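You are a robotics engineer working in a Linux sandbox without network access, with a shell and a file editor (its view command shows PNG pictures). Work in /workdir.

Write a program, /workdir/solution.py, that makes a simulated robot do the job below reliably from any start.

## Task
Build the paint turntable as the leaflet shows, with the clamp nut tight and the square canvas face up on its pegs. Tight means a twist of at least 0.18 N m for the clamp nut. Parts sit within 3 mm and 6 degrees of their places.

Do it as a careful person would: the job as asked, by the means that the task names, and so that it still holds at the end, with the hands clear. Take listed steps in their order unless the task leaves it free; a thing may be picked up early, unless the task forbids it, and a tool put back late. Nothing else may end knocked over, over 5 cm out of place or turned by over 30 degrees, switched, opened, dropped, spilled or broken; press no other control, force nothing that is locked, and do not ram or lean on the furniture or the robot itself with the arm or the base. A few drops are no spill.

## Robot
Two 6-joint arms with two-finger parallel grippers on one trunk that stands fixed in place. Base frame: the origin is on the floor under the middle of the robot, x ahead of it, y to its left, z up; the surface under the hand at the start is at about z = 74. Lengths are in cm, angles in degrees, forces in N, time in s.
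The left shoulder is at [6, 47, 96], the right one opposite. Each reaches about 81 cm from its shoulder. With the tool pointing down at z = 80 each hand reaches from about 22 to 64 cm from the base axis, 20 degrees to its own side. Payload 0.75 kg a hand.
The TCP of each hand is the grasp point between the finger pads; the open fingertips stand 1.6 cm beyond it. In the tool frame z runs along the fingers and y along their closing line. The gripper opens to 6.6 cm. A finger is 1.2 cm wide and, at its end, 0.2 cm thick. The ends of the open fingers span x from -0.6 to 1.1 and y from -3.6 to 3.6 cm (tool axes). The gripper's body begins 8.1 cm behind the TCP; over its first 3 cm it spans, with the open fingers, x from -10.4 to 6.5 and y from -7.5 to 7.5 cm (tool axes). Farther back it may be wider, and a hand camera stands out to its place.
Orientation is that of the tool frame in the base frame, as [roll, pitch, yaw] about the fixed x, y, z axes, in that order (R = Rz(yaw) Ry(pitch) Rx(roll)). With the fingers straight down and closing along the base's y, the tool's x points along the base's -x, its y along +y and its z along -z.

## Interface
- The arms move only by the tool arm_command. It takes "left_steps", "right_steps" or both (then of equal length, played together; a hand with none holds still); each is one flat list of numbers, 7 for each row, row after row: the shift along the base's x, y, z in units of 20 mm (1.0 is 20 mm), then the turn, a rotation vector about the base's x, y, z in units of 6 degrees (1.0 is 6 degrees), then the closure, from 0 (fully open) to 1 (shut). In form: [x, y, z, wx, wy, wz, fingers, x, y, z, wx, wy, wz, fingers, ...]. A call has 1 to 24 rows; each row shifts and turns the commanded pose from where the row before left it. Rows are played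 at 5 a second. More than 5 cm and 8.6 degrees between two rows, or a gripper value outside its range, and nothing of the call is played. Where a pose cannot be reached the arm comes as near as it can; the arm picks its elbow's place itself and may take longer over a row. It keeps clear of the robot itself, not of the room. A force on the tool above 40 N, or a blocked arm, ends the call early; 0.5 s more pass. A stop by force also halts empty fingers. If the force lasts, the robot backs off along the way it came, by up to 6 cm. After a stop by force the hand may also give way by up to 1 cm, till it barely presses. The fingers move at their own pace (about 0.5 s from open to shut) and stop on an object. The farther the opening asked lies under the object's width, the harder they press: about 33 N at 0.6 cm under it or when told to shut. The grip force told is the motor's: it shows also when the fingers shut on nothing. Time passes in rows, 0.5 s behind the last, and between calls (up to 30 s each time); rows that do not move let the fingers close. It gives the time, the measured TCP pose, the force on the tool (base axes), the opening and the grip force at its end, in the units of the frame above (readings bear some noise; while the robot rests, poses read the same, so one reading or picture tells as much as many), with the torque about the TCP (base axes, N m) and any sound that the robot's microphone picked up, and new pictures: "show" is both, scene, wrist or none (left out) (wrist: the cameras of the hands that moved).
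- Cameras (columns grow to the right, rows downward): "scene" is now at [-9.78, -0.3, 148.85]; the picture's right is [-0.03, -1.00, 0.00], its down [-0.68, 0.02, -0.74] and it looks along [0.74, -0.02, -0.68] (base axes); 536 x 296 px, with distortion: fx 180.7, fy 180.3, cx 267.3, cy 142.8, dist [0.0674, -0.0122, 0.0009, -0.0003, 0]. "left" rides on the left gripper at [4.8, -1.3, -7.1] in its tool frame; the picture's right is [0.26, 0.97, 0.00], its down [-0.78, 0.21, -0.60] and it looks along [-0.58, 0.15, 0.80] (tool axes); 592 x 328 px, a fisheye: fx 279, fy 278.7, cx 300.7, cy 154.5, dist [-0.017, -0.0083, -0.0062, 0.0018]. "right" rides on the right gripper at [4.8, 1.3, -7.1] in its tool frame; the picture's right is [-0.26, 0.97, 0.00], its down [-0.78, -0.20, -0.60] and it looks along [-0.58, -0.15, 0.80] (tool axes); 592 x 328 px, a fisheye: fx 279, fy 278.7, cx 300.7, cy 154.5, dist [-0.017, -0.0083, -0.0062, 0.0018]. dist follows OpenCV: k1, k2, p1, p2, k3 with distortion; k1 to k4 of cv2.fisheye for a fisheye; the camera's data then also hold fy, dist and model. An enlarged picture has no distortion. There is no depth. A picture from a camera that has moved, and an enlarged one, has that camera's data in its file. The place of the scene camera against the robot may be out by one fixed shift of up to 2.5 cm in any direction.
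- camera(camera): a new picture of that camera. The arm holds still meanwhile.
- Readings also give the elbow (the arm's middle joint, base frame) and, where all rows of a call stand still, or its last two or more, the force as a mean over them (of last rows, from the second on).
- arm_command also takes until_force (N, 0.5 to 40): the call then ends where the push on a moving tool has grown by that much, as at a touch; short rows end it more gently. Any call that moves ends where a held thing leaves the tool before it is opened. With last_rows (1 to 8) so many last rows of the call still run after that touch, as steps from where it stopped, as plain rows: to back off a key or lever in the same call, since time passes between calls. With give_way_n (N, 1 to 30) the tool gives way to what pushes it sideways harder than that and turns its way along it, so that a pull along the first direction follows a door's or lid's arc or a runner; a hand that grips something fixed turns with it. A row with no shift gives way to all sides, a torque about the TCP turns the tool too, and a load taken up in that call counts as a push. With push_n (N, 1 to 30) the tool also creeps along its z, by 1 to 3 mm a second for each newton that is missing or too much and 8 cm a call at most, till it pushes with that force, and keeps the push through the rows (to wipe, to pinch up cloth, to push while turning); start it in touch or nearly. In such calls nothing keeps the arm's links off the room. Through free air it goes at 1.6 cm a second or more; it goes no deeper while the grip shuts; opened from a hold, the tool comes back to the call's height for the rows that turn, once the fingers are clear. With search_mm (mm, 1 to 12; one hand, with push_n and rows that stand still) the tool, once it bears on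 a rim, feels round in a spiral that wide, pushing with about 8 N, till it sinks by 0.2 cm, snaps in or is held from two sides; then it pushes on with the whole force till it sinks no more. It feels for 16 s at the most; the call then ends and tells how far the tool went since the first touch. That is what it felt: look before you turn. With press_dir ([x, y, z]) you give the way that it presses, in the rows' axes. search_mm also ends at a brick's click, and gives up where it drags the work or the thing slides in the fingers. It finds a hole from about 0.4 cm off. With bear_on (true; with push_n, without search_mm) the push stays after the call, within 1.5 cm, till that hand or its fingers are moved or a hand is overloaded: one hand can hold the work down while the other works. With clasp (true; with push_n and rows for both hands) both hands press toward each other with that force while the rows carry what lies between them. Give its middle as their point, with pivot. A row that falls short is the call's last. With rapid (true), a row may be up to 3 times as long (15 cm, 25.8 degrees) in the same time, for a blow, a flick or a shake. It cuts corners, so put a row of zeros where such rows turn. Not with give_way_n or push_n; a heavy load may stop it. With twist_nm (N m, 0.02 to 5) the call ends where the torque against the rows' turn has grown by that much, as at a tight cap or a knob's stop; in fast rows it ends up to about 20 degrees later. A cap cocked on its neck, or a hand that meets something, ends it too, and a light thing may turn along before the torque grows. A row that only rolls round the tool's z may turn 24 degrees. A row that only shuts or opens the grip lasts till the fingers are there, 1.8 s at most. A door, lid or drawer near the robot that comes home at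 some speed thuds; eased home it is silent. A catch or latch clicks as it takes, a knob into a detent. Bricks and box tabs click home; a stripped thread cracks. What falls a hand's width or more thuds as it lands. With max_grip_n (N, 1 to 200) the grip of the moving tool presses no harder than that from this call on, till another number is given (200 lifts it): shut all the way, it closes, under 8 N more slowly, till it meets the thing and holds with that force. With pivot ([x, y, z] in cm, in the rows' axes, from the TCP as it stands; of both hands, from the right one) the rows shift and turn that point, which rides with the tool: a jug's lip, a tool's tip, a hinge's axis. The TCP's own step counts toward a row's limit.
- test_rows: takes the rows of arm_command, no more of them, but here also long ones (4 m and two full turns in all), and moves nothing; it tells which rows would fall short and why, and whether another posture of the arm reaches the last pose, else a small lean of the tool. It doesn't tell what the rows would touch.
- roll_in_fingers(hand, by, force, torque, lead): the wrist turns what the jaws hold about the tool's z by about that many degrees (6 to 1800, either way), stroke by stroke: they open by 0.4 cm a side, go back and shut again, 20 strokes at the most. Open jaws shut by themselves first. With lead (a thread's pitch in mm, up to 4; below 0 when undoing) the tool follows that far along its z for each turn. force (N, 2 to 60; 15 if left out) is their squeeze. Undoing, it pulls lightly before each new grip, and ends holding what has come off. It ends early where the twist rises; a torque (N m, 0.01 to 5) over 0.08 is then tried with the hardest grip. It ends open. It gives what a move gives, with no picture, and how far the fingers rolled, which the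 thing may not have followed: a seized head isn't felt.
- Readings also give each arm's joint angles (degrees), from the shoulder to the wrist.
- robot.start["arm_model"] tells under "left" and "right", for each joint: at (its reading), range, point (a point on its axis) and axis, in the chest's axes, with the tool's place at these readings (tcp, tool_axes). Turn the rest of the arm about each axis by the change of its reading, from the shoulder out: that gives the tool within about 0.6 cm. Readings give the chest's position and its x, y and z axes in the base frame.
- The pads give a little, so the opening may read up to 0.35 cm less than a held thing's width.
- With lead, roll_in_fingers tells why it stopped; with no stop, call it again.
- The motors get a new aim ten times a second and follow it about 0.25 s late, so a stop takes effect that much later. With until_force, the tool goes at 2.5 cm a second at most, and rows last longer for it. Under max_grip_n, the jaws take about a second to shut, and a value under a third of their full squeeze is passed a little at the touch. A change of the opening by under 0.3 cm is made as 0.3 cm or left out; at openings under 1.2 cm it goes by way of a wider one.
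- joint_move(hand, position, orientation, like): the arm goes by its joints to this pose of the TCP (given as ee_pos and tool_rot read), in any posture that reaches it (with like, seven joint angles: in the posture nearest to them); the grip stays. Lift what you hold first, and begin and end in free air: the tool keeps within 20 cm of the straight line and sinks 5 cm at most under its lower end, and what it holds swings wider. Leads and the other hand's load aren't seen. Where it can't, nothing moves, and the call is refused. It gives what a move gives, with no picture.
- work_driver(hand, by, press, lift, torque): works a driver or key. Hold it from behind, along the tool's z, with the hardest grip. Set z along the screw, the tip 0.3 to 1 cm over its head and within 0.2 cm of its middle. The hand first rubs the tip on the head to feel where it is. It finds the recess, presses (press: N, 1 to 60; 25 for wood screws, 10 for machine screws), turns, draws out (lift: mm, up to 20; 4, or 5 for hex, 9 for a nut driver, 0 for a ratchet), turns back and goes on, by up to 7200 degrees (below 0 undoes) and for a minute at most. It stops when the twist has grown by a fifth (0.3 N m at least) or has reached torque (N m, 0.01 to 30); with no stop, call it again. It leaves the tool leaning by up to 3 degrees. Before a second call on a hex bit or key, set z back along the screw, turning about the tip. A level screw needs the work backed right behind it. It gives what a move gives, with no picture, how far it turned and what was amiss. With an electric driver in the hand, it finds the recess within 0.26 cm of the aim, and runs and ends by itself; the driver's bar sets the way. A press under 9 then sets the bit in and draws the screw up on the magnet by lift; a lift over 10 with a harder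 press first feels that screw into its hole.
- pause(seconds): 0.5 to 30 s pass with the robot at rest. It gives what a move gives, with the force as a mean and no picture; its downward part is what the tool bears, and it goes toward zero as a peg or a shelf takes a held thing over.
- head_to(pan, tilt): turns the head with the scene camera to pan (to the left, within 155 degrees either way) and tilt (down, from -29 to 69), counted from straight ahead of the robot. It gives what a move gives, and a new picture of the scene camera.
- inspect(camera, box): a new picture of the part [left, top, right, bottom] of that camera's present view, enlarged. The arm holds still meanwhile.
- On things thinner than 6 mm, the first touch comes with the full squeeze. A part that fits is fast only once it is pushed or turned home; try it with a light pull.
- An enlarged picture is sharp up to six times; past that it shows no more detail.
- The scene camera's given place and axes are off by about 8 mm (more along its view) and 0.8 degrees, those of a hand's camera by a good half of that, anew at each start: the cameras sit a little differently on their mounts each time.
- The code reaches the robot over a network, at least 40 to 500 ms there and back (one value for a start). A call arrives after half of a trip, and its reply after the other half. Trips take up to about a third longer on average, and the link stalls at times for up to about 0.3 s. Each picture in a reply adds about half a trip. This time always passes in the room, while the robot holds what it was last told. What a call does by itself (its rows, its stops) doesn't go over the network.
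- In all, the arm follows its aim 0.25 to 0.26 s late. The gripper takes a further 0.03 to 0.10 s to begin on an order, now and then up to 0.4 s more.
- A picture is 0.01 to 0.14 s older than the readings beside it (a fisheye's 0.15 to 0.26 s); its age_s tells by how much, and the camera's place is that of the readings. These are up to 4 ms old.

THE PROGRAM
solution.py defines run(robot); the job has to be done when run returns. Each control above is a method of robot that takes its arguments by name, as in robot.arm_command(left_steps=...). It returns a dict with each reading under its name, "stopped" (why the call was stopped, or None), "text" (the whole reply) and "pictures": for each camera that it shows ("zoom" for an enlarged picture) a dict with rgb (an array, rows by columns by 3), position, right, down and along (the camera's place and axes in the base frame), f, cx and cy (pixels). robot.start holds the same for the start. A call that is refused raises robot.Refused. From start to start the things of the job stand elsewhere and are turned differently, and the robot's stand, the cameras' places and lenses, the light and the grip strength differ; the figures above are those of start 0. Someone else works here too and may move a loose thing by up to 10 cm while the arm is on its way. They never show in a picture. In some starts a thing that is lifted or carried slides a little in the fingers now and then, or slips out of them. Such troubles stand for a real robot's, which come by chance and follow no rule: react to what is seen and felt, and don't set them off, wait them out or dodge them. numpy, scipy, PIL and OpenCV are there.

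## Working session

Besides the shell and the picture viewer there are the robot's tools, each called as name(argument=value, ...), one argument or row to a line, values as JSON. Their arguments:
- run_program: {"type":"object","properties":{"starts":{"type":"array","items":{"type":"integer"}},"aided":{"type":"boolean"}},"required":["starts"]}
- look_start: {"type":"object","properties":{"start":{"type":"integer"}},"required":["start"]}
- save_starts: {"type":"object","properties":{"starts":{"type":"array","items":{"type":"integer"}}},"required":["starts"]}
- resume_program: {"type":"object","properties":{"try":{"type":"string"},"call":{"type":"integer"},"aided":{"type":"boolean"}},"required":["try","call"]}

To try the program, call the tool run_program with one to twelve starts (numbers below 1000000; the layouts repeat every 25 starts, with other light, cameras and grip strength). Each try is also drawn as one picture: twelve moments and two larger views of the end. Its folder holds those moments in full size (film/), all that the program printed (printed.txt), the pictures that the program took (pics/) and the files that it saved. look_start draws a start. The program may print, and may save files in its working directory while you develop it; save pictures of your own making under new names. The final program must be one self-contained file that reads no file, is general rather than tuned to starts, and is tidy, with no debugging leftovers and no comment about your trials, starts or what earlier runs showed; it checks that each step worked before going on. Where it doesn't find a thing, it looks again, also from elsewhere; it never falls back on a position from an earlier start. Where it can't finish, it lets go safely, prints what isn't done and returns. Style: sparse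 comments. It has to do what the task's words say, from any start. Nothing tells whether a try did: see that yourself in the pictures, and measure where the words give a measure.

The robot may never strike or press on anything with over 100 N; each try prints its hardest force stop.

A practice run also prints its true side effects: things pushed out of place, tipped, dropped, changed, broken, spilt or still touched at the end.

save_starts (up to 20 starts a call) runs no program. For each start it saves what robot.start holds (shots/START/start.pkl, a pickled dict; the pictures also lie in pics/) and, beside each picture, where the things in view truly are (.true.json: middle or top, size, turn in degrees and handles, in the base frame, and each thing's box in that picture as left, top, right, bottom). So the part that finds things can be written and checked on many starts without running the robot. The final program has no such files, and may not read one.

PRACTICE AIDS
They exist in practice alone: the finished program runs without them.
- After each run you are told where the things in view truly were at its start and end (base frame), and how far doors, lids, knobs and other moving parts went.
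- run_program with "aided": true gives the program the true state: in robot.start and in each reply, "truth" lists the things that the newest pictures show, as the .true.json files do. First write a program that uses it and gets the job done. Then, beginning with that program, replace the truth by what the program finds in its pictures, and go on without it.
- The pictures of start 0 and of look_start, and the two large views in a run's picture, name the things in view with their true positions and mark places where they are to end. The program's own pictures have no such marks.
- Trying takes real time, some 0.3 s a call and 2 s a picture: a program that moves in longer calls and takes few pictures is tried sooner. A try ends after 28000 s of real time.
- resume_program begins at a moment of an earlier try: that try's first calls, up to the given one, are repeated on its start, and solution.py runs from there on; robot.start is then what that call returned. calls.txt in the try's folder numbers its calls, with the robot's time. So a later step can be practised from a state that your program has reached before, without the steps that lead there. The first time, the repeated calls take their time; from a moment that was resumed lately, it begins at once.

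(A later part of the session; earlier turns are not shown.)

```bash
cd /workdir && wc -l src/*.py dev.py head.py
```

```text
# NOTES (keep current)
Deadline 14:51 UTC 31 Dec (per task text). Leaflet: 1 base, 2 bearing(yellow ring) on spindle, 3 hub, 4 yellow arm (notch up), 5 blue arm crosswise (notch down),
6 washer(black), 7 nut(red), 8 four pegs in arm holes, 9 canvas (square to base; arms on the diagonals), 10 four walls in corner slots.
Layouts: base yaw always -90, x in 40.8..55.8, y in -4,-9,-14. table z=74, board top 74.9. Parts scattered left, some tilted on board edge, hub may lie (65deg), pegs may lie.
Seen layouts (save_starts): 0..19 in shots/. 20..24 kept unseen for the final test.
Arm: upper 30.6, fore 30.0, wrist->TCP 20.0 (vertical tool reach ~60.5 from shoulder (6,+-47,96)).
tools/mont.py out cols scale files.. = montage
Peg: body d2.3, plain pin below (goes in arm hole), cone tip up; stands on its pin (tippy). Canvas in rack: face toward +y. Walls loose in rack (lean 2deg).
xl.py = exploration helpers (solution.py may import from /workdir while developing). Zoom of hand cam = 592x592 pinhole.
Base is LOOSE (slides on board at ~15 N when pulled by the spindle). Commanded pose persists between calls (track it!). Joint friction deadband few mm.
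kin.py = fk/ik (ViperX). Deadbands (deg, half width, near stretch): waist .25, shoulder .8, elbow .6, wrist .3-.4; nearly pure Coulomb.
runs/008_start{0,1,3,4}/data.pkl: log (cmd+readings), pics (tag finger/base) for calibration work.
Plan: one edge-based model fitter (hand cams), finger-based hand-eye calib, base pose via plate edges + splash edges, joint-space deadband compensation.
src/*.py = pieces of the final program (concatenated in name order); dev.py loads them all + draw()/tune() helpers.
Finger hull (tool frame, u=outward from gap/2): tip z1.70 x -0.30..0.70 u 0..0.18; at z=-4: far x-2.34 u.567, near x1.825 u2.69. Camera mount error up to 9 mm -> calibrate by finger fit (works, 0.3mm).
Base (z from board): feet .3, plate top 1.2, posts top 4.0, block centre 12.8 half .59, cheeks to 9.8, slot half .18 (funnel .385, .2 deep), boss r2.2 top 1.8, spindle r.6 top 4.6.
Joints creep toward the command (tau~25 s) and the READINGS FOLLOW it (no hidden backlash; true-read const to 0.2mm). Picture is 0.22 s old: wait 0.5 s extra after a move. Fisheye centre -0.5 px.
  108 src/a_geom.py
  169 src/b_solid.py
  183 src/c_models.py
  165 src/d_vision.py
  123 src/d_wfind.py
  189 src/e_arm.py
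   82 src/f_hand.py
  212 src/g_bench.py
  218 src/h_handle.py
  190 src/i_build.py
  117 dev.py
   16 head.py
 1772 total
```

```bash
cd /workdir && cat src/a_geom.py src/b_solid.py src/c_models.py
```

```text
"""Builds the paint turntable. Lengths are in cm, angles in radians unless named otherwise."""
import collections
import copy
import itertools

import cv2
import numpy as np
from scipy.optimize import least_squares
from scipy.spatial import ConvexHull
from scipy.spatial.transform import Rotation

DEG = np.pi / 180
EX, EY, EZ = np.eye(3)
TABLE, BOARD = 74.0, 74.9


class Trouble(Exception):
    """A step did not work."""


# ---------------------------------------------------------------- rigid motions

def unit(v):
    v = np.asarray(v, float)
    return v / np.maximum(np.linalg.norm(v, axis=-1, keepdims=True), 1e-12)


def turn(vector):
    return cv2.Rodrigues(np.asarray(vector, float))[0]


def rotvec(R):
    return Rotation.from_matrix(R).as_rotvec()


def pose(p=(0, 0, 0), R=None):
    T = np.eye(4)
    T[:3, 3] = p
    if R is not None:
        T[:3, :3] = R
    return T


def inv(T):
    return pose(-T[:3, :3].T @ T[:3, 3], T[:3, :3].T)


def apply(T, points):
    return np.asarray(points, float) @ T[:3, :3].T + T[:3, 3]


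def spin(angle):
    return pose(R=turn(EZ * angle))


def shifted(T, d):
    return pose(T[:3, 3] + d, T[:3, :3])


def nudged(T, x):
    return pose(T[:3, 3] + x[:3], turn(x[3:]) @ T[:3, :3])


def offset(T, origin):
    """The shift and turn that lead from origin to T."""
    return np.r_[T[:3, 3] - origin[:3, 3], rotvec(T[:3, :3] @ origin[:3, :3].T)]


def play(pivot, T, sigma):
    """The covariance of T when it may shift along and turn about the axes of the pose `pivot` by sigma."""
    R = pivot[:3, :3]
    A = np.block([[R, np.cross(R.T, T[:3, 3] - pivot[:3, 3]).T], [0 * R, R]])
    return A @ np.diag(np.square(sigma)) @ A.T


def swing(a, b):
    """The shortest turn that lays direction a on direction b."""
    axis = np.cross(a, b)
    if np.linalg.norm(axis) < 1e-9:
        axis = np.cross(a, EX if abs(a[0]) < 0.9 else EY)
    return turn(unit(axis) * angle_between(a, b))


def angle_between(a, b):
    return np.arccos(np.clip(unit(a) @ unit(b), -1, 1))


def heading(v):
    return np.arctan2(v[1], v[0])


def flat(angle):
    return np.array([np.cos(angle), np.sin(angle), 0.0])


def wrap(angle, period=2 * np.pi):
    return (angle + period / 2) % period - period / 2


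def level(T, z):
    return pose([T[0, 3], T[1, 3], z], turn(EZ * heading(T[:3, 0])))


def tool_axes(yaw, lean):
    """Fingers down, then leaning by `lean` toward the heading `yaw`; the closing line stays level."""
    return turn(EZ * yaw) @ turn(EY * (np.pi - lean))


# ---------------------------------------------------------------- solids and their outlines

def segment(a, b, step):
    a, b = np.asarray(a, float), np.asarray(b, float)
    n = max(2, int(np.linalg.norm(b - a) / step))
    return np.c_[a + np.outer((np.arange(n) + 0.5) / n, b - a), np.tile(unit(b - a), (n, 1))]


def circle(centre, radius, step):
    n = max(12, int(2 * np.pi * radius / step))
    c, s = np.cos(np.arange(n) * 2 * np.pi / n), np.sin(np.arange(n) * 2 * np.pi / n)
    return np.c_[centre + radius * np.c_[c, s, 0 * c], -s, c, 0 * c]


def loop(corners, step):
    return np.vstack([segment(a, b, step) for a, b in zip(corners, np.roll(corners, 1, 0))])


def moved(T, edges):
    return np.c_[apply(T, edges[:, :3]), edges[:, 3:] @ T[:3, :3].T]


def slab(start, way, lo, hi):
    way = np.where(np.abs(way) < 1e-9, 1e-9, way)
    a, b = (lo - start) / way, (hi - start) / way
    return np.minimum(a, b), np.maximum(a, b)


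class Block:
    def __init__(self, a, b):
        self.lo, self.hi = np.minimum(a, b).astype(float), np.maximum(a, b).astype(float)
        self.corners = np.array(list(itertools.product(*zip(self.lo, self.hi))))

    def edges(self, eye, step):
        return np.vstack([segment(self.corners[i], self.corners[i | k], step)
                          for i in range(8) for k in (1, 2, 4) if not i & k])

    def hides(self, points, eye):
        near, far = slab(points, eye - points, self.lo + 0.01, self.hi - 0.01)
        return np.maximum(near.max(1), 0) < np.minimum(far.min(1), 1)

    def distance(self, points):
        d = np.maximum(self.lo - points, points - self.hi)
        return np.linalg.norm(np.maximum(d, 0), axis=1) + np.minimum(d.max(1), 0)


class Round:
    """An upright cylinder or cone, which can be seen through where it has a bore."""

    def __init__(self, z0, z1, radius, top_radius=None, bore=0.0, chamfer=0.0):
        self.z, self.r, self.bore, self.chamfer = (z0, z1), (radius, top_radius or radius), bore, chamfer
        self.corners = np.vstack([circle(EZ * z, r, 0.5)[:, :3] for z, r in zip(self.z, self.r)])

    def edges(self, eye, step):
        out = [circle(EZ * z, r, step) for z, r in zip(self.z, self.r)]
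        here = self.r[0] + (self.r[1] - self.r[0]) * (eye[2] - self.z[0]) / (self.z[1] - self.z[0])
        if abs(here) < np.hypot(*eye[:2]):
            for side in (-1, 1):
                out_way = flat(heading(eye) + side * np.arccos(here / np.hypot(*eye[:2])))
                out.append(segment(*[out_way * r + EZ * z for z, r in zip(self.z, self.r)], step))
        return np.vstack(out)

    def hides(self, points, eye):
        way = eye - points
        a = np.maximum((way[:, :2] ** 2).sum(1), 1e-9)
        b = (way[:, :2] * points[:, :2]).sum(1)
        disc = b * b - a * ((points[:, :2] ** 2).sum(1) - (min(self.r) - 0.01) ** 2)
        root = np.sqrt(np.maximum(disc, 0))
        near, far = slab(points[:, 2], way[:, 2], self.z[0] + 0.01, self.z[1] - 0.01)
        near, far = np.maximum(np.maximum(near, (-b - root) / a), 0), np.minimum(np.minimum(far, (root - b) / a), 1)
        if not self.bore:
            return near < far
        widest = np.maximum(*[np.linalg.norm(points[:, :2] + way[:, :2] * t[:, None], axis=1) for t in (near, far)])
        return (near < far) & (widest > self.bore + self.chamfer)

    def distance(self, points):
        d = np.c_[np.hypot(points[:, 0], points[:, 1]) - max(self.r),
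                  np.maximum(self.z[0] - points[:, 2], points[:, 2] - self.z[1])]
        return np.linalg.norm(np.maximum(d, 0), axis=1) + np.minimum(d.max(1), 0)


class Hull:
    """A convex body; with `sharp` its creases count as outline, else only its silhouette."""

    def __init__(self, corners, sharp=False):
        self.corners, self.sharp = np.asarray(corners, float), sharp
        self.hull = ConvexHull(self.corners)

    def edges(self, eye, step):
        planes, beside = self.hull.equations, self.hull.neighbors
        facing = planes @ np.r_[eye, 1] > 0
        crease = (planes[:, None, :3] * planes[beside, :3]).sum(2) < 0.99
        drawn = ~facing[beside] | (self.sharp & crease & (beside > np.arange(len(planes))[:, None]))
        return np.vstack([segment(*self.corners[np.delete(self.hull.simplices[i], k)], step)
                          for i, k in np.argwhere(drawn & facing[:, None])] + [np.zeros((0, 6))])

    def hides(self, points, eye):
        planes = self.hull.equations
        out, rate = points @ planes[:, :3].T + planes[:, 3] + 0.01, (eye - points) @ planes[:, :3].T
        at = -out / np.where(np.abs(rate) < 1e-9, 1e-9, rate)
        return np.where(rate < 0, at, 0).max(1).clip(0) < np.where(rate >= 0, at, 1).min(1).clip(None, 1)

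    def distance(self, points):
        return (points @ self.hull.equations[:, :3].T + self.hull.equations[:, 3]).max(1)


class Solid:
    """Blocks and rounds that make one body, with further lines drawn on its faces."""

    def __init__(self, pieces, marks=(), step=0.15):
        self.pieces, self.marks, self.step = pieces, list(marks), step
        corners = np.vstack([p.corners for p in pieces])
        self.bounds = Block(corners.min(0), corners.max(0))

    def edges(self, eye):
        found = np.vstack([p.edges(eye, self.step) for p in self.pieces] + self.marks)
        return found[~self.hides(found[:, :3], eye)]

    def hides(self, points, eye):
        hidden = self.bounds.hides(points, eye)
        if len(self.pieces) > 1 or not isinstance(self.pieces[0], Block):
            hidden[hidden] = np.any([p.hides(points[hidden], eye) for p in self.pieces], axis=0)
        return hidden

    def distance(self, points):
        found = self.bounds.distance(points)
        near = found < 2
        if near.any():
            found[near] = np.min([p.distance(points[near]) for p in self.pieces], axis=0)
        return found

    def cloud(self, step):
        return np.vstack([p.corners for p in self.pieces] + [p.edges(EZ, step)[:, :3] for p in self.pieces])


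class Squashed:
    """A solid pressed together along its y."""

    def __init__(self, solid, share):
        self.solid, self.scale = solid, np.array([1, share, 1])

    def edges(self, eye):
        return self.solid.edges(eye / self.scale) * np.tile(self.scale, 2)


class Group:
    """Solids at given poses that are seen as one body."""

    def __init__(self, members):
        self.members = members

    def edges(self, eye):
        out = []
        for i, (solid, T) in enumerate(self.members):
            found = moved(T, solid.edges(apply(inv(T), eye)))
            out.append(found[~Group(self.members[:i] + self.members[i + 1:]).hides(found[:, :3], eye)])
        return np.vstack(out)

    def hides(self, points, eye):
        hidden = np.zeros(len(points), bool)
        for solid, T in self.members:
            back = inv(T)
            hidden |= solid.hides(apply(back, points), apply(back, eye))
        return hidden

    def distance(self, points):
        return np.min([solid.distance(apply(inv(T), points)) for solid, T in self.members], axis=0)


# ---------------------------------------------------------------- the kit's parts and the gripper

PLATE, POST, BOSS, HUB_SEAT, SPINDLE, SLOT = 1.2, 4.0, 1.8, 2.8, 4.6, 12.8


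def post_model():
    cheeks = [Hull([np.r_[(u, SLOT + side * v)[::way], z] for u in (9.8, 12.2)
                    for v, z in ((0.59, PLATE), (0.59, POST), (0.385, POST), (0.18, POST - 0.2), (0.18, PLATE))], True)
              for side in (-1, 1) for way in (-1, 1)]
    return Solid([Block((12.21, 12.21, PLATE), (13.39, 13.39, POST))] + cheeks, step=0.25)


def finger_corners(gap, side):
    blade = [(-0.306, 0, 1.7), (0.7, 0, 1.7), (-0.289, 0.181, 1.7), (0.683, 0.181, 1.7),
             (-2.342, 0.567, -4), (1.3, 0.567, -4), (1.825, 2.694, -4), (-1.5, 2.694, -4)]
    root = [(x, u, z) for x, z in ((1.5, -3.5), (2.1, -4.0), (2.2, -8), (-3.3, -8), (-2.3, -3.8)) for u in (0.5, 2.9)]
    return [(np.array(piece) + [0, gap / 2 - 0.01, 0]) * [1, side, 1] for piece in (blade, root)]


class Fingers(Solid):
    """Both fingers in the tool's frame; only the blades' clean edges count as outline."""

    def __init__(self, gap):
        super().__init__([Hull(finger_corners(gap, side)[0]) for side in (-1, 1)], step=0.07)

    def edges(self, eye):
        found = super().edges(eye)
        return found[(found[:, 2] > -1.8) | ((found[:, 0] < 0) & (found[:, 2] > -3.9))]


PLATE_MODEL = Solid([Block((-14.47, -14.47, 0.3), (14.47, 14.47, PLATE - 0.03))], step=0.25)
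SPINDLE_MODEL = Solid([Round(PLATE, 1.66, 2.2), Round(1.66, BOSS, 2.2, 2.06), Round(BOSS, 4.4, 0.6), Round(4.4, SPINDLE, 0.6, 0.46)], step=0.12)
POST_MODEL = post_model()
BASE = Group([(PLATE_MODEL, pose()), (SPINDLE_MODEL, pose())] + [(POST_MODEL, spin(k * np.pi / 2)) for k in range(4)])


FINE_STEP = 0.09
ARM_HALF, ARM_HEIGHT, PEG_HOLE, PIN, SHOULDER = 8.8, 1.2, 6.4, 1.05, 3.28
FLANGE, SQUARE, STUD = 2.5, 3.65, 5.3
WALL_HALF, WALL_HEIGHT, CANVAS_HALF, CANVAS_HEIGHT = 11.95, 11.0, 7.6, 1.66


def square(half, z):
    return loop([(half, half, z), (half, -half, z), (-half, -half, z), (-half, half, z)], FINE_STEP)


def ring_model(height, radius, bevel, bore, chamfer):
    rims = [circle(EZ * z, r, 0.05) for z, r in ((chamfer, bore), (height - chamfer, bore), (height, bore + chamfer))]
    body = Round(0, height - bevel, radius, radius, bore, chamfer)
    return Solid([body, Round(height - bevel, height, radius, radius - bevel, bore + chamfer)], rims, 0.07)


def arm_model(z0, z1):
    ends = [Block((side * 1.24, -1.2, 0), (side * ARM_HALF, 1.2, ARM_HEIGHT - 0.02)) for side in (-1, 1)]
    holes = [circle([x, 0, z], 0.416, FINE_STEP) for x in (-PEG_HOLE, PEG_HOLE) for z in (0, ARM_HEIGHT - 0.02)]
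    return Solid(ends + [Block((-1.24, -1.2, z0), (1.24, 1.2, z1))], holes + [square(0.63, z0), square(0.63, z1)], 0.2)


BEARING_MODEL = ring_model(1.0, 1.6, 0.07, 0.635, 0.105)
WASHER_MODEL = ring_model(0.49, 1.4, 0.05, 0.43, 0.06)
NUT_MODEL = Solid([Round(0, 1.28, 1.53, 1.53, 0.42, 0.01)], [circle(EZ * z, 0.42, 0.04) for z in (0, 1.28)], 0.07)
HUB_MODEL = Solid([Round(0, 1.95, 1.5), Round(1.95, FLANGE, 2.4), Round(SQUARE, 5.13, 0.375), Round(5.13, STUD, 0.375, 0.26)],
                  step=FINE_STEP)
SQUARE_MODEL = Solid([Hull([(x * half, y * half, z) for half, z in ((0.6, FLANGE), (0.6, 3.53), (0.49, SQUARE))
                            for x in (-1, 1) for y in (-1, 1)], True)], step=0.05)
PEG_MODEL = Solid([Round(0, PIN, 0.38), Round(PIN, SHOULDER, 1.16), Round(SHOULDER, 3.76, 0.4), Round(3.76, 4.3, 0.4, 0.15)],
                  step=FINE_STEP)
YELLOW_MODEL, BLUE_MODEL = arm_model(0, 0.575), arm_model(0.605, ARM_HEIGHT - 0.02)
WALL_MODEL = Solid([Block((-WALL_HALF, -0.15, 0), (WALL_HALF, 0.15, WALL_HEIGHT))], step=0.3)
CANVAS_MODEL = Solid([Block((-CANVAS_HALF, -CANVAS_HALF, 0), (CANVAS_HALF, CANVAS_HALF, CANVAS_HEIGHT))],
                     [square(5.2, 0)[::3]], 0.3)
BOARD_MODEL = Solid([Block((-17, -44, TABLE - BOARD), (17, 44, 0))], step=0.6)
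LEAFLET_MODEL = Solid([Hull([(x, y, z) for x, z in ((0, 0), (14.4, 26.3), (14.4, 0)) for y in (-21.5, 21.5)])], step=0.7)
PLATFORM_MODEL = Solid([Block((-25, -61, 70), (17.8, 61, 83.4))])
TABLE_MODEL = Solid([Block((18, -150, 0), (150, 150, TABLE))])
SIDE_WALL_MODEL = Solid([Block((-150, -150, -50), (150, -59, 150))])
HOLDER_MODEL = Solid([Round(0, 1.2, 1.25)])
RACKED_WALLS = [pose([0, -17.9 - 4.5 * k, 0]) for k in range(4)]
RACKED_CANVAS = pose([0, -38.43, CANVAS_HALF], turn(-EX * np.pi / 2))
STATION = Group([(BASE, pose()), (BOARD_MODEL, pose()), (CANVAS_MODEL, RACKED_CANVAS)] + [(WALL_MODEL, T) for T in RACKED_WALLS])
COARSE_STATION = Group([(Solid(PLATE_MODEL.pieces, step=0.6), pose()), (BOARD_MODEL, pose()), (Solid(SPINDLE_MODEL.pieces, step=0.4), pose())]
                       + [(Solid([Block((9.8, 12.2, PLATE), (13.4, 13.4, POST)), Block((12.2, 9.8, PLATE), (13.4, 12.2, POST))], step=0.6),
                           spin(k * np.pi / 2)) for k in range(4)]
                       + [(Solid(WALL_MODEL.pieces, step=1.5), T) for T in RACKED_WALLS])


def ramp(value, zero, one):
    return np.clip((value - zero) / (one - zero), 0, 1)


# Colours go by log ratios: red to green, blue to green, and brightness to that of the wood.
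COLOURS = {
    "yellow": lambda r, b, light: ramp(b, -0.42, -0.6) * ramp(r, -0.03, 0.05) * ramp(r, 0.55, 0.4),
    "blue": lambda r, b, light: ramp(r, -0.1, -0.22) * ramp(b, 0.14, 0.26),
    "red": lambda r, b, light: ramp(r, 0.3, 0.48) * ramp(b, -0.36, -0.2) * ramp(b, 0.3, 0.15),
    "dark": lambda r, b, light: ramp(r - b + 0.25 * (light + 0.6).clip(-1, 0), 0.34, 0.18) * ramp(r, -0.16, -0.07) * ramp(light, -0.15, -0.45),
    "metal": lambda r, b, light: ramp(r - b, 0.27, 0.13) * ramp(r, -0.15, -0.07) * (0.5 + 0.5 * ramp(light, -0.7, -0.3)),
}


FINGERTIP = np.array([0.2, 0, 1.7])
PAD = np.array([(x, 0, z) for z in np.linspace(0.3, 1.7, 15) for x in np.linspace(0.36 * z - 0.91, 0.88 - 0.105 * z, 9)])


def grasp(lean, low, high, floor, along=0.0):
    """A tool pose in a part's frame: the pads bear between the heights low and high, the tips stay above floor."""
    R = tool_axes(0, lean * DEG)
    pad = PAD @ R.T
    z = max(floor - pad[:, 2].min(), (low + high) / 2 - pad[:, 2].mean())
    bearing = pad[np.abs(z + pad[:, 2] - (low + high) / 2) < (high - low) / 2]
    return pose([along - bearing[:, 0].mean(), 0, z], R)


class Kind:
    """A sort of part. Its origin is the middle of its underside as built in.

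    It looks the same after 1/`fold` of a turn (0: after any), lies still at the tilts `rests`,
    and is held across `width` by any of `grasps`.
    """

    def __init__(self, name, solid, width, grasps, colour=None, fold=0, rests=(0,), count=1):
        self.name, self.solid, self.width, self.grasps = name, solid, width, grasps
        self.colour, self.fold, self.count = colour, fold, count
        self.middle = (solid.bounds.lo + solid.bounds.hi) / 2
        self.radius = solid.bounds.hi[0]
        self.long = self.radius > 5
        self.cloud = solid.cloud(0.8)
        self.turns = [spin(a) for a in np.linspace(0, 2 * np.pi, fold or 24, endpoint=False)]
        headings = np.arange(0, 180, 5) if self.long else np.arange(0, 360, 20)
        self.rests = [turn(EZ * a * DEG) @ turn(EX * tilt * DEG) for tilt in rests for a in (headings if tilt or self.long else [0])]

    def nearest(self, goal, T):
        """Of the poses that look like goal, the one closest to T."""
        if not self.fold:
            return pose(goal[:3, 3], swing(T[:3, 2], goal[:3, 2]) @ T[:3, :3])
        return min((goal @ S for S in self.turns), key=lambda G: np.linalg.norm(offset(G, T)[3:]))


LEANS = range(-30, 51, 8)
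ARM_GRASPS = [grasp(lean, 0, ARM_HEIGHT, 0.18, along) for lean in LEANS for along in (-4.5, -2.9, 2.9, 4.5)]
EDGE_GRASPS = [pose(CANVAS_HEIGHT / 2 * EZ, turn(EX * side * np.pi / 2)) @ grasp(lean, 5.6, 7.2, 0, along)
               for lean in range(-40, 41, 10) for along in (-2, 0, 2) for side in (-1, 1)]
BEARING = Kind("thrust bearing", BEARING_MODEL, 3.2, [grasp(lean, 0, 1.0, 0.18) for lean in LEANS], "yellow")
HUB = Kind("hub", HUB_MODEL, 4.8, [grasp(lean, 1.95, FLANGE, 0.5) for lean in range(-62, 71, 8)], "metal", rests=(0, 65.3, 127))
YELLOW = Kind("yellow arm", YELLOW_MODEL, 2.4, ARM_GRASPS, "yellow", 2)
BLUE = Kind("blue arm", BLUE_MODEL, 2.4, ARM_GRASPS, "blue", 2)
WASHER = Kind("washer", WASHER_MODEL, 2.8, [grasp(lean, 0, 0.5, 0.06) for lean in LEANS], "dark")
NUT = Kind("clamp nut", NUT_MODEL, 3.2, [grasp(lean, 0, 1.3, 0.25) for lean in LEANS], "red")
PEG = Kind("peg", PEG_MODEL, 2.32, [grasp(lean, 1.4, SHOULDER, 1.4) for lean in range(-46, 100, 8)], "dark", rests=(0, 90), count=4)
CANVAS = Kind("canvas", CANVAS_MODEL, CANVAS_HEIGHT, EDGE_GRASPS, fold=4)
WALL = Kind("wall", WALL_MODEL, 0.3, [grasp(lean, 8.6, 10.4, 0, along) for lean in range(-20, 61, 10)
                                      for along in (-9, -6, -3, 0, 3, 6, 9)], fold=2, count=4)
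LOOSE = (BEARING, HUB, YELLOW, BLUE, WASHER, NUT, PEG)


class Thing:
    def __init__(self, kind, T, score=1.0):
        self.kind, self.T, self.score = kind, T, score

    @property
    def middle(self):
        return apply(self.T, self.kind.middle)




class Seat:
    """Where a part belongs, on the turntable or on the base.

    So far above the seat the part may first touch (`entry`), has to be in line (`catch`), and may be let go (`safe`).
    """

    def __init__(self, kind, T, entry, catch, safe, turning=True):
        self.kind, self.T, self.entry, self.catch, self.safe, self.turning = kind, T, entry, catch, safe, turning


BEARING_SEAT = Seat(BEARING, pose(EZ * BOSS), 2.8, 2.8, 2.68, False)
HUB_PLACE = Seat(HUB, pose(EZ * HUB_SEAT), 1.8, 1.8, 1.0, False)
YELLOW_SEATS = [Seat(YELLOW, pose(EZ * FLANGE) @ spin(k * np.pi / 2), 2.8, 1.15, 0.7) for k in range(2)]
BLUE_SEAT = Seat(BLUE, pose(EZ * FLANGE) @ spin(np.pi / 2), 2.2, 0.58, 0.3)
WASHER_SEAT = Seat(WASHER, pose(EZ * (FLANGE + ARM_HEIGHT)), 1.6, 1.6, 1.1)
NUT_SEAT = Seat(NUT, pose(EZ * (FLANGE + ARM_HEIGHT + 0.5)), 1.1, 1.1, 1.0)
PEG_SEATS = [Seat(PEG, spin(k * np.pi / 2) @ pose([PEG_HOLE, 0, FLANGE + ARM_HEIGHT - PIN]), PIN, PIN, 0.6) for k in range(4)]
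```

```bash
cd /workdir && cat src/d_vision.py src/d_wfind.py
```

```text
# ---------------------------------------------------------------- pictures and outline fitting

class View:
    """A picture; T is the camera's pose as far as it is known, `blind` marks pixels not to be used."""

    def __init__(self, picture):
        self.rgb = np.asarray(picture["rgb"])
        tone = np.float32(255) * (self.rgb.astype(np.float32) / 255) ** np.float32(0.7)
        self.tone = cv2.GaussianBlur(tone, (0, 0), 0.8)
        axes = np.array([picture["right"], picture["down"], picture["along"]], float).T
        self.T = pose(picture["position"], turn(rotvec(axes)))
        self.f = np.array([picture["f"], picture.get("fy", picture["f"])], float)
        self.centre = np.array([picture["cx"], picture["cy"]], float)
        self.model, self.dist = picture.get("model"), picture.get("dist")
        self.height, self.width = self.rgb.shape[:2]
        self.maps, self.body = {}, None
        self.blind = np.zeros((self.height, self.width), np.uint8)
        if self.model == "fisheye":
            self.centre -= 0.5
            v, u = np.mgrid[:self.height, :self.width]
            self.blind[np.hypot(u - self.width / 2, v - self.height / 2) > 0.48 * self.width] = 1

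    def project(self, P):
        """Pixels of points given in the camera's axes."""
        if self.model == "fisheye":
            r = np.maximum(np.hypot(P[..., 0], P[..., 1]), 1e-9)
            t = np.minimum(np.arctan2(r, P[..., 2]), 1.35)
            k, s = self.dist, t * t
            xy = P[..., :2] * (t * (1 + s * (k[0] + s * (k[1] + s * (k[2] + s * k[3])))) / r)[..., None]
        else:
            xy = P[..., :2] / np.maximum(P[..., 2:], 1e-3)
            if self.model:
                s = np.minimum((xy ** 2).sum(-1, keepdims=True), 3.5)
                xy = xy * (1 + s * (self.dist[0] + s * self.dist[1]))
        return self.centre + self.f * xy

    def pixels(self, points):
        return self.project(apply(inv(self.T), points))

    def usable(self, uv, margin=2):
        inside = ((uv >= margin) & (uv <= [self.width - 1 - margin, self.height - 1 - margin])).all(-1)
        at = np.where(inside[..., None], np.rint(uv), 0).astype(int)
        return inside & (self.blind[at[..., 1], at[..., 0]] == 0)

    def sample(self, image, uv):
        uv = uv.astype(np.float32)
        return cv2.remap(image, uv[..., 0], uv[..., 1], cv2.INTER_LINEAR, borderMode=cv2.BORDER_REPLICATE)


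class Trace:
    """A body's outline laid over a picture, with the picture's edges found across it."""

    def __init__(self, view, body, T, reach, screen=None):
        eye = view.T[:3, 3]
        edges = body.edges(apply(inv(T), eye))
        world = moved(T, edges)
        self.all = len(edges)
        uv = view.pixels(world[:, :3])
        keep = view.usable(uv) & ((world[:, :3] - eye) @ view.T[:3, 2] > 1)
        if screen is not None:
            keep &= ~screen.hides(world[:, :3], eye)
        self.view, self.local, world, self.uv = view, edges[keep, :3], world[keep], uv[keep]
        along = unit(view.pixels(world[:, :3] + 0.01 * world[:, 3:]) - self.uv)
        self.normal = along[:, ::-1] * [1, -1]
        self.shift, self.strength = np.zeros((2, len(along), 4))
        if len(along):
            self.find_edges(along, reach)

    def find_edges(self, along, reach):
        ticks = np.arange(-reach - 2, reach + 3)
        line = self.uv[:, None] + self.normal[:, None] * ticks[:, None]
        colour = sum(self.view.sample(self.view.tone, line + k * along[:, None]) for k in (-1.5, 0, 1.5)) / 3
        slope = np.linalg.norm(colour[:, 2:] - colour[:, :-2], axis=2) / 2
        a, b, c = slope[:, :-2], slope[:, 1:-1], slope[:, 2:]
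        peak = np.where((b > a) & (b >= c) & self.view.usable(line[:, 2:-2], 0), b, 0)
        where = ticks[2:-2] + 0.5 * (a - c) / np.minimum(a - 2 * b + c, -1e-6)
        best = np.argsort(-peak, axis=1)[:, :4]
        self.shift = np.take_along_axis(where, best, 1)
        peak = np.maximum(np.take_along_axis(peak, best, 1) - 1.0, 0)
        self.strength = peak ** 2 / (peak ** 2 + 9.0)

    def across(self, T):
        return ((self.view.pixels(apply(T, self.local)) - self.uv) * self.normal).sum(1)

    def misses(self, T, spread):
        """For each point the distance to its likeliest edge, and how well that edge matches."""
        gap = self.shift - self.across(T)[:, None]
        match = self.strength * np.exp(-0.5 * (gap / spread) ** 2)
        best = match.argmax(1)[:, None]
        return np.take_along_axis(gap, best, 1)[:, 0], np.take_along_axis(match, best, 1)[:, 0]

    def slopes(self, T):
        now = self.across(T)
        return np.array([self.across(nudged(T, x)) - now for x in np.eye(6) * 1e-4]).T * 1e4


class Fit:
    """The pose T at which a body's outline best matches the pictures, held near `prior` by `sigma`."""

    def __init__(self, views, body, start, sigma, reaches=(10, 4), prior=None, screen=None):
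        self.T, self.score, self.count, self.seen = start, 0.0, 0, 0.0
        prior = start if prior is None else prior
        sigma = np.asarray(sigma, float)
        held = np.diag(1 / sigma ** 2) if sigma.ndim == 1 else np.linalg.inv(sigma)
        self.cov = np.linalg.inv(held)
        for reach in reaches:
            traces = [Trace(view, view.body or body, self.T, reach, screen) for view in views]
            whole = sum(t.all for t in traces)
            traces = [t for t in traces if len(t.uv)]
            if sum(len(t.uv) for t in traces) < 12:
                self.score, self.count = 0.0, 0
                return
            J = np.vstack([t.slopes(self.T) for t in traces])
            for spread in np.maximum(reach * np.array([0.6, 0.5, 0.4, 0.3, 0.25, 0.2]), 0.8):
                miss, match = np.hstack([t.misses(self.T, spread) for t in traces])
                weight = match / (2 * spread) ** 2
                normal = J.T @ (J * weight[:, None]) + held
                self.T = nudged(self.T, np.linalg.solve(normal, J.T @ (weight * miss) - held @ offset(self.T, prior)))
        self.cov = np.linalg.inv(normal)
        match = np.hstack([t.misses(self.T, 1.0)[1] for t in traces])
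        self.score, self.count, self.seen = match.mean(), len(match), len(match) / whole


def edge_maps(view, slack):
    """For eight directions, how clearly an edge runs across that direction near each pixel."""
    if slack not in view.maps:
        gx, gy = (cv2.Sobel(view.tone, cv2.CV_32F, a, 1 - a, ksize=3) / 8 for a in (1, 0))
        xx, xy, yy = (cv2.blur((a * b).sum(2), (3, 3)) for a, b in ((gx, gx), (gx, gy), (gy, gy)))
        disc = cv2.getStructuringElement(cv2.MORPH_ELLIPSE, (2 * slack + 1,) * 2)
        maps = []
        for k in range(8):
            c, s = np.float32(np.cos(k * np.pi / 4)), np.float32(np.sin(k * np.pi / 4))
            aligned = np.maximum((xx - yy) * c + 2 * xy * s - 0.6 * (xx + yy), 0) * 2.5
            clear = aligned / (aligned + 25)
            maps.append(0.7 * cv2.dilate(clear, disc) + 0.3 * cv2.blur(clear, (slack + 1 | 1,) * 2))
        view.maps[slack] = np.where(view.blind, 0.25, np.array(maps))
    return view.maps[slack]


def search(view, body, poses, shifts, slack, keep=3, screen=None):
    """The best few of `poses` moved by any of `shifts`, by how much of the outline falls on edges."""
    maps, eye, found = edge_maps(view, slack), view.T[:3, 3], []
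    for T in poses:
        world = moved(T, body.edges(apply(inv(T), eye)))
        if screen is not None:
            world = world[~screen.hides(world[:, :3], eye)]
        world = world[::len(world) // 150 + 1]
        if not len(world):
            continue
        along = view.pixels(world[:, :3] + 0.01 * world[:, 3:]) - view.pixels(world[:, :3])
        bins = np.rint(np.arctan2(-along[:, 0], along[:, 1]) / (np.pi / 8)).astype(int) % 8
        uv = np.rint(view.pixels(world[None, :, :3] + shifts[:, None])).astype(int)
        at = np.clip(uv, 0, [view.width - 1, view.height - 1])
        score = np.where((at == uv).all(2), maps[bins, at[..., 1], at[..., 0]], 0.2).mean(1)
        for _ in range(keep):
            best = score.argmax()
            found.append((score[best], shifted(T, shifts[best])))
            score[np.abs(uv[:, ::8] - uv[best, ::8]).mean((1, 2)) < slack] = 0
    return [T for _, T in sorted(found, key=lambda item: -item[0])[:keep]]


def lattice(step, *halves):
    return np.array(list(itertools.product(*[step * np.arange(-int(h / step), int(h / step) + 1) for h in halves])))


# ---------------------------------------------------------------- finding loose parts

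class Ground:
    """The table, the board on it and the base's plate."""

    def __init__(self, board):
        self.board = self.base = board

    def height(self, points):
        on_board = (np.abs(apply(inv(self.board), points)[..., :2]) < BOARD_MODEL.bounds.hi[:2]).all(-1)
        on_plate = (np.abs(apply(inv(self.base), points)[..., :2]) < PLATE_MODEL.bounds.hi[:2]).all(-1)
        return np.where(on_plate, BOARD + PLATE, np.where(on_board, BOARD, TABLE))

    def dropped(self, kind, T):
        points = apply(T, kind.cloud)
        return shifted(T, EZ * (self.height(points) - points[:, 2]).max())

    def slopes(self, place):
        """The tilts that a step in the ground may give a thing lying near it."""
        ways = circle(0 * EZ, 1.0, 0.2)[:, :3]
        downhill = -(self.height(place + 2.4 * ways) - BOARD) @ ways
        if np.linalg.norm(downhill) < 0.1:
            return [np.eye(3)]
        return [turn(np.cross(EZ, unit(downhill)) * a * DEG) for a in (0, 18, 36)]


def bluest_square(view):
    """Roughly where the base stands: its plate is bluer than the wood round it."""
    x, y = np.meshgrid(np.arange(15, 95, 0.5), np.arange(-50, 45, 0.5), indexing="ij")
    top = view.sample(view.rgb, view.pixels(np.stack([x, y, np.full_like(x, BOARD + PLATE)], -1))).astype(np.float32) + 8
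    blue = np.log(top[..., 2] / top[..., 0]).clip(-0.3, 0.2)
    best = (2 * cv2.blur(blue, (58, 58)) - 1.5 * cv2.blur(blue, (72, 72))).argmax()
    return pose([x.flat[best], y.flat[best], BOARD])


class Plan:
    """A picture laid flat on the level of the loose parts."""

    def __init__(self, view, centre, halves, ground, screen, step=0.12):
        self.view, self.ground, self.screen, self.step, self.level = view, ground, screen, step, BOARD + 1.3
        self.origin = np.r_[np.asarray(centre)[:2] - halves, self.level]
        x, y = np.meshgrid(*[np.arange(0, 2 * h, step) for h in halves], indexing="ij")
        points = self.origin + np.stack([x, y, 0 * x], -1)
        uv = view.pixels(points)
        self.known = view.usable(uv) & ((points - view.T[:3, 3]) @ view.T[:3, 2] > 1)
        self.known[self.known] = ~screen.hides(points[self.known], view.T[:3, 3])
        logs = np.log(cv2.GaussianBlur(view.rgb.astype(np.float32), (0, 0), 0.7) + 6)
        wood = (np.abs(logs[..., 0] - logs[..., 2] - 0.42) < 0.25) & (view.blind == 0)
        bright = np.median(logs[..., 1][wood]) if wood.mean() > 0.03 else np.median(logs[..., 1]) + 0.5
        r, g, b = np.moveaxis(view.sample(logs, uv), -1, 0)
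        self.colour = r - g, b - g, g - bright

    def cells(self, points):
        eye = self.view.T[:3, 3]
        return ((eye + (points - eye) * (self.level - eye[2]) / (points[:, 2:] - eye[2])) - self.origin)[:, :2] / self.step

    def at(self, cell, z):
        eye = self.view.T[:3, 3]
        return eye + (self.origin + np.r_[cell, 0] * self.step - eye) * (z - eye[2]) / (self.level - eye[2])

    def match(self, share, kind, T, scope):
        """Shifts a part's silhouette to where its colour fills it and is missing round it."""
        outlines = [self.cells(apply(T, piece.corners)) for piece in kind.solid.pieces]
        lo = np.floor(np.vstack(outlines).min(0)).astype(int) - 5
        size = np.ceil(np.vstack(outlines).max(0)).astype(int) + 5 - lo
        inside = np.zeros(size, np.uint8)
        for outline in outlines:
            cv2.fillConvexPoly(inside, cv2.convexHull(np.rint((outline - lo)[:, ::-1] * 8).astype(np.int32)), 1, shift=3)
        rim = cv2.dilate(inside, cv2.getStructuringElement(cv2.MORPH_ELLIPSE, (9, 9))) - inside
        n = int(scope / self.step)
        patch = cv2.warpAffine(share, np.float32([[1, 0, n - lo[1]], [0, 1, n - lo[0]]]), tuple(int(k) for k in size[::-1] + 2 * n),
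                               flags=cv2.INTER_NEAREST, borderValue=0.3)
        score = cv2.matchTemplate(patch, (inside / inside.sum() - rim / rim.sum()).astype(np.float32), cv2.TM_CCORR)
        middle = apply(T, kind.middle)
        cell = self.cells(middle[None])[0] + np.unravel_index(score.argmax(), score.shape) - n
        return score.max(), shifted(T, self.at(cell, middle[2]) - middle)

    def stand(self, kind, cell, R):
        """The pose of a part that rests on the ground and has its middle in line with a cell."""
        T = pose(self.at(cell, self.level) - R @ kind.middle, R)
        for _ in range(2):
            T = pose(self.at(cell, apply(self.ground.dropped(kind, T), kind.middle)[2]) - R @ kind.middle, R)
        return T

    def find(self, kind, most=8):
        share = np.where(self.known, COLOURS[kind.colour](*self.colour), 0.3).astype(np.float32)
        width = (3.5 if kind.long else 0.55 * kind.radius) / self.step
        blob = cv2.GaussianBlur(share * self.known, (0, 0), width) - 0.7 * cv2.GaussianBlur(share * self.known, (0, 0), 2.5 * width)
        peaks = np.argwhere((blob == cv2.dilate(blob, np.ones((15, 15)))) & (blob > (0.03 if kind.long else 0.12)))
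        found = []
        for cell in sorted(peaks, key=lambda cell: -blob[tuple(cell)])[:most]:
            slopes = [np.eye(3)] if kind.long else self.ground.slopes(self.at(cell, self.level))
            tried = [self.match(share, kind, self.stand(kind, cell, S @ R), 4 if kind.long else 1.2)
                     for R in kind.rests for S in slopes]
            best = sorted(tried, key=lambda item: -item[0])[:2 if kind.long else 6]
            fits = [self.refine(share, kind, T) for score, T in best + tried[:1] if score > max(0.22, best[0][0] - 0.25)]
            found += sorted(fits, key=lambda thing: -thing.score)[:1]
        return [thing for thing in found if thing.score > 0.18]

    def refine(self, share, kind, T):
        T = self.stand(kind, self.cells(apply(T, kind.middle)[None])[0], T[:3, :3])
        scale = self.view.f[0] / np.linalg.norm(T[:3, 3] - self.view.T[:3, 3])
        reach = int(np.clip(0.35 * scale, 3, 12))
        fit = Fit([self.view], kind.solid, T, [0.5, 0.5, 0.2, 0.1, 0.1, 0.2], (reach, 3), screen=self.screen)
        if fit.T[2, 2] > 0.995:
            ray, sunk = fit.T[:3, 3] - self.view.T[:3, 3], self.ground.height(apply(fit.T, kind.cloud)).max() - fit.T[2, 3]
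            fit.T = shifted(fit.T, ray / ray[2] * (sunk - np.clip(sunk, -0.08, 0.08)))
        odd = min(angle_between(fit.T[:3, 2], R[:, 2]) for R in kind.rests) > 12 * DEG
        likely = 1.0 if fit.T[2, 2] > 0.98 else 0.8 if odd else 0.88
        return Thing(kind, fit.T, likely * fit.score * self.match(share, kind, fit.T, 0)[0])


def sort_out(found, wanted):
    """The best of the findings that neither overlap nor exceed the kit's count."""
    kept = []
    for thing in sorted(found, key=lambda thing: -thing.score):
        free = all(a.kind.solid.distance(apply(inv(a.T), b.middle[None]))[0] > 0.8
                   for other in kept for a, b in ((thing, other), (other, thing)))
        if free and sum(other.kind is thing.kind for other in kept) < wanted(thing.kind):
            kept.append(thing)
    return kept
```

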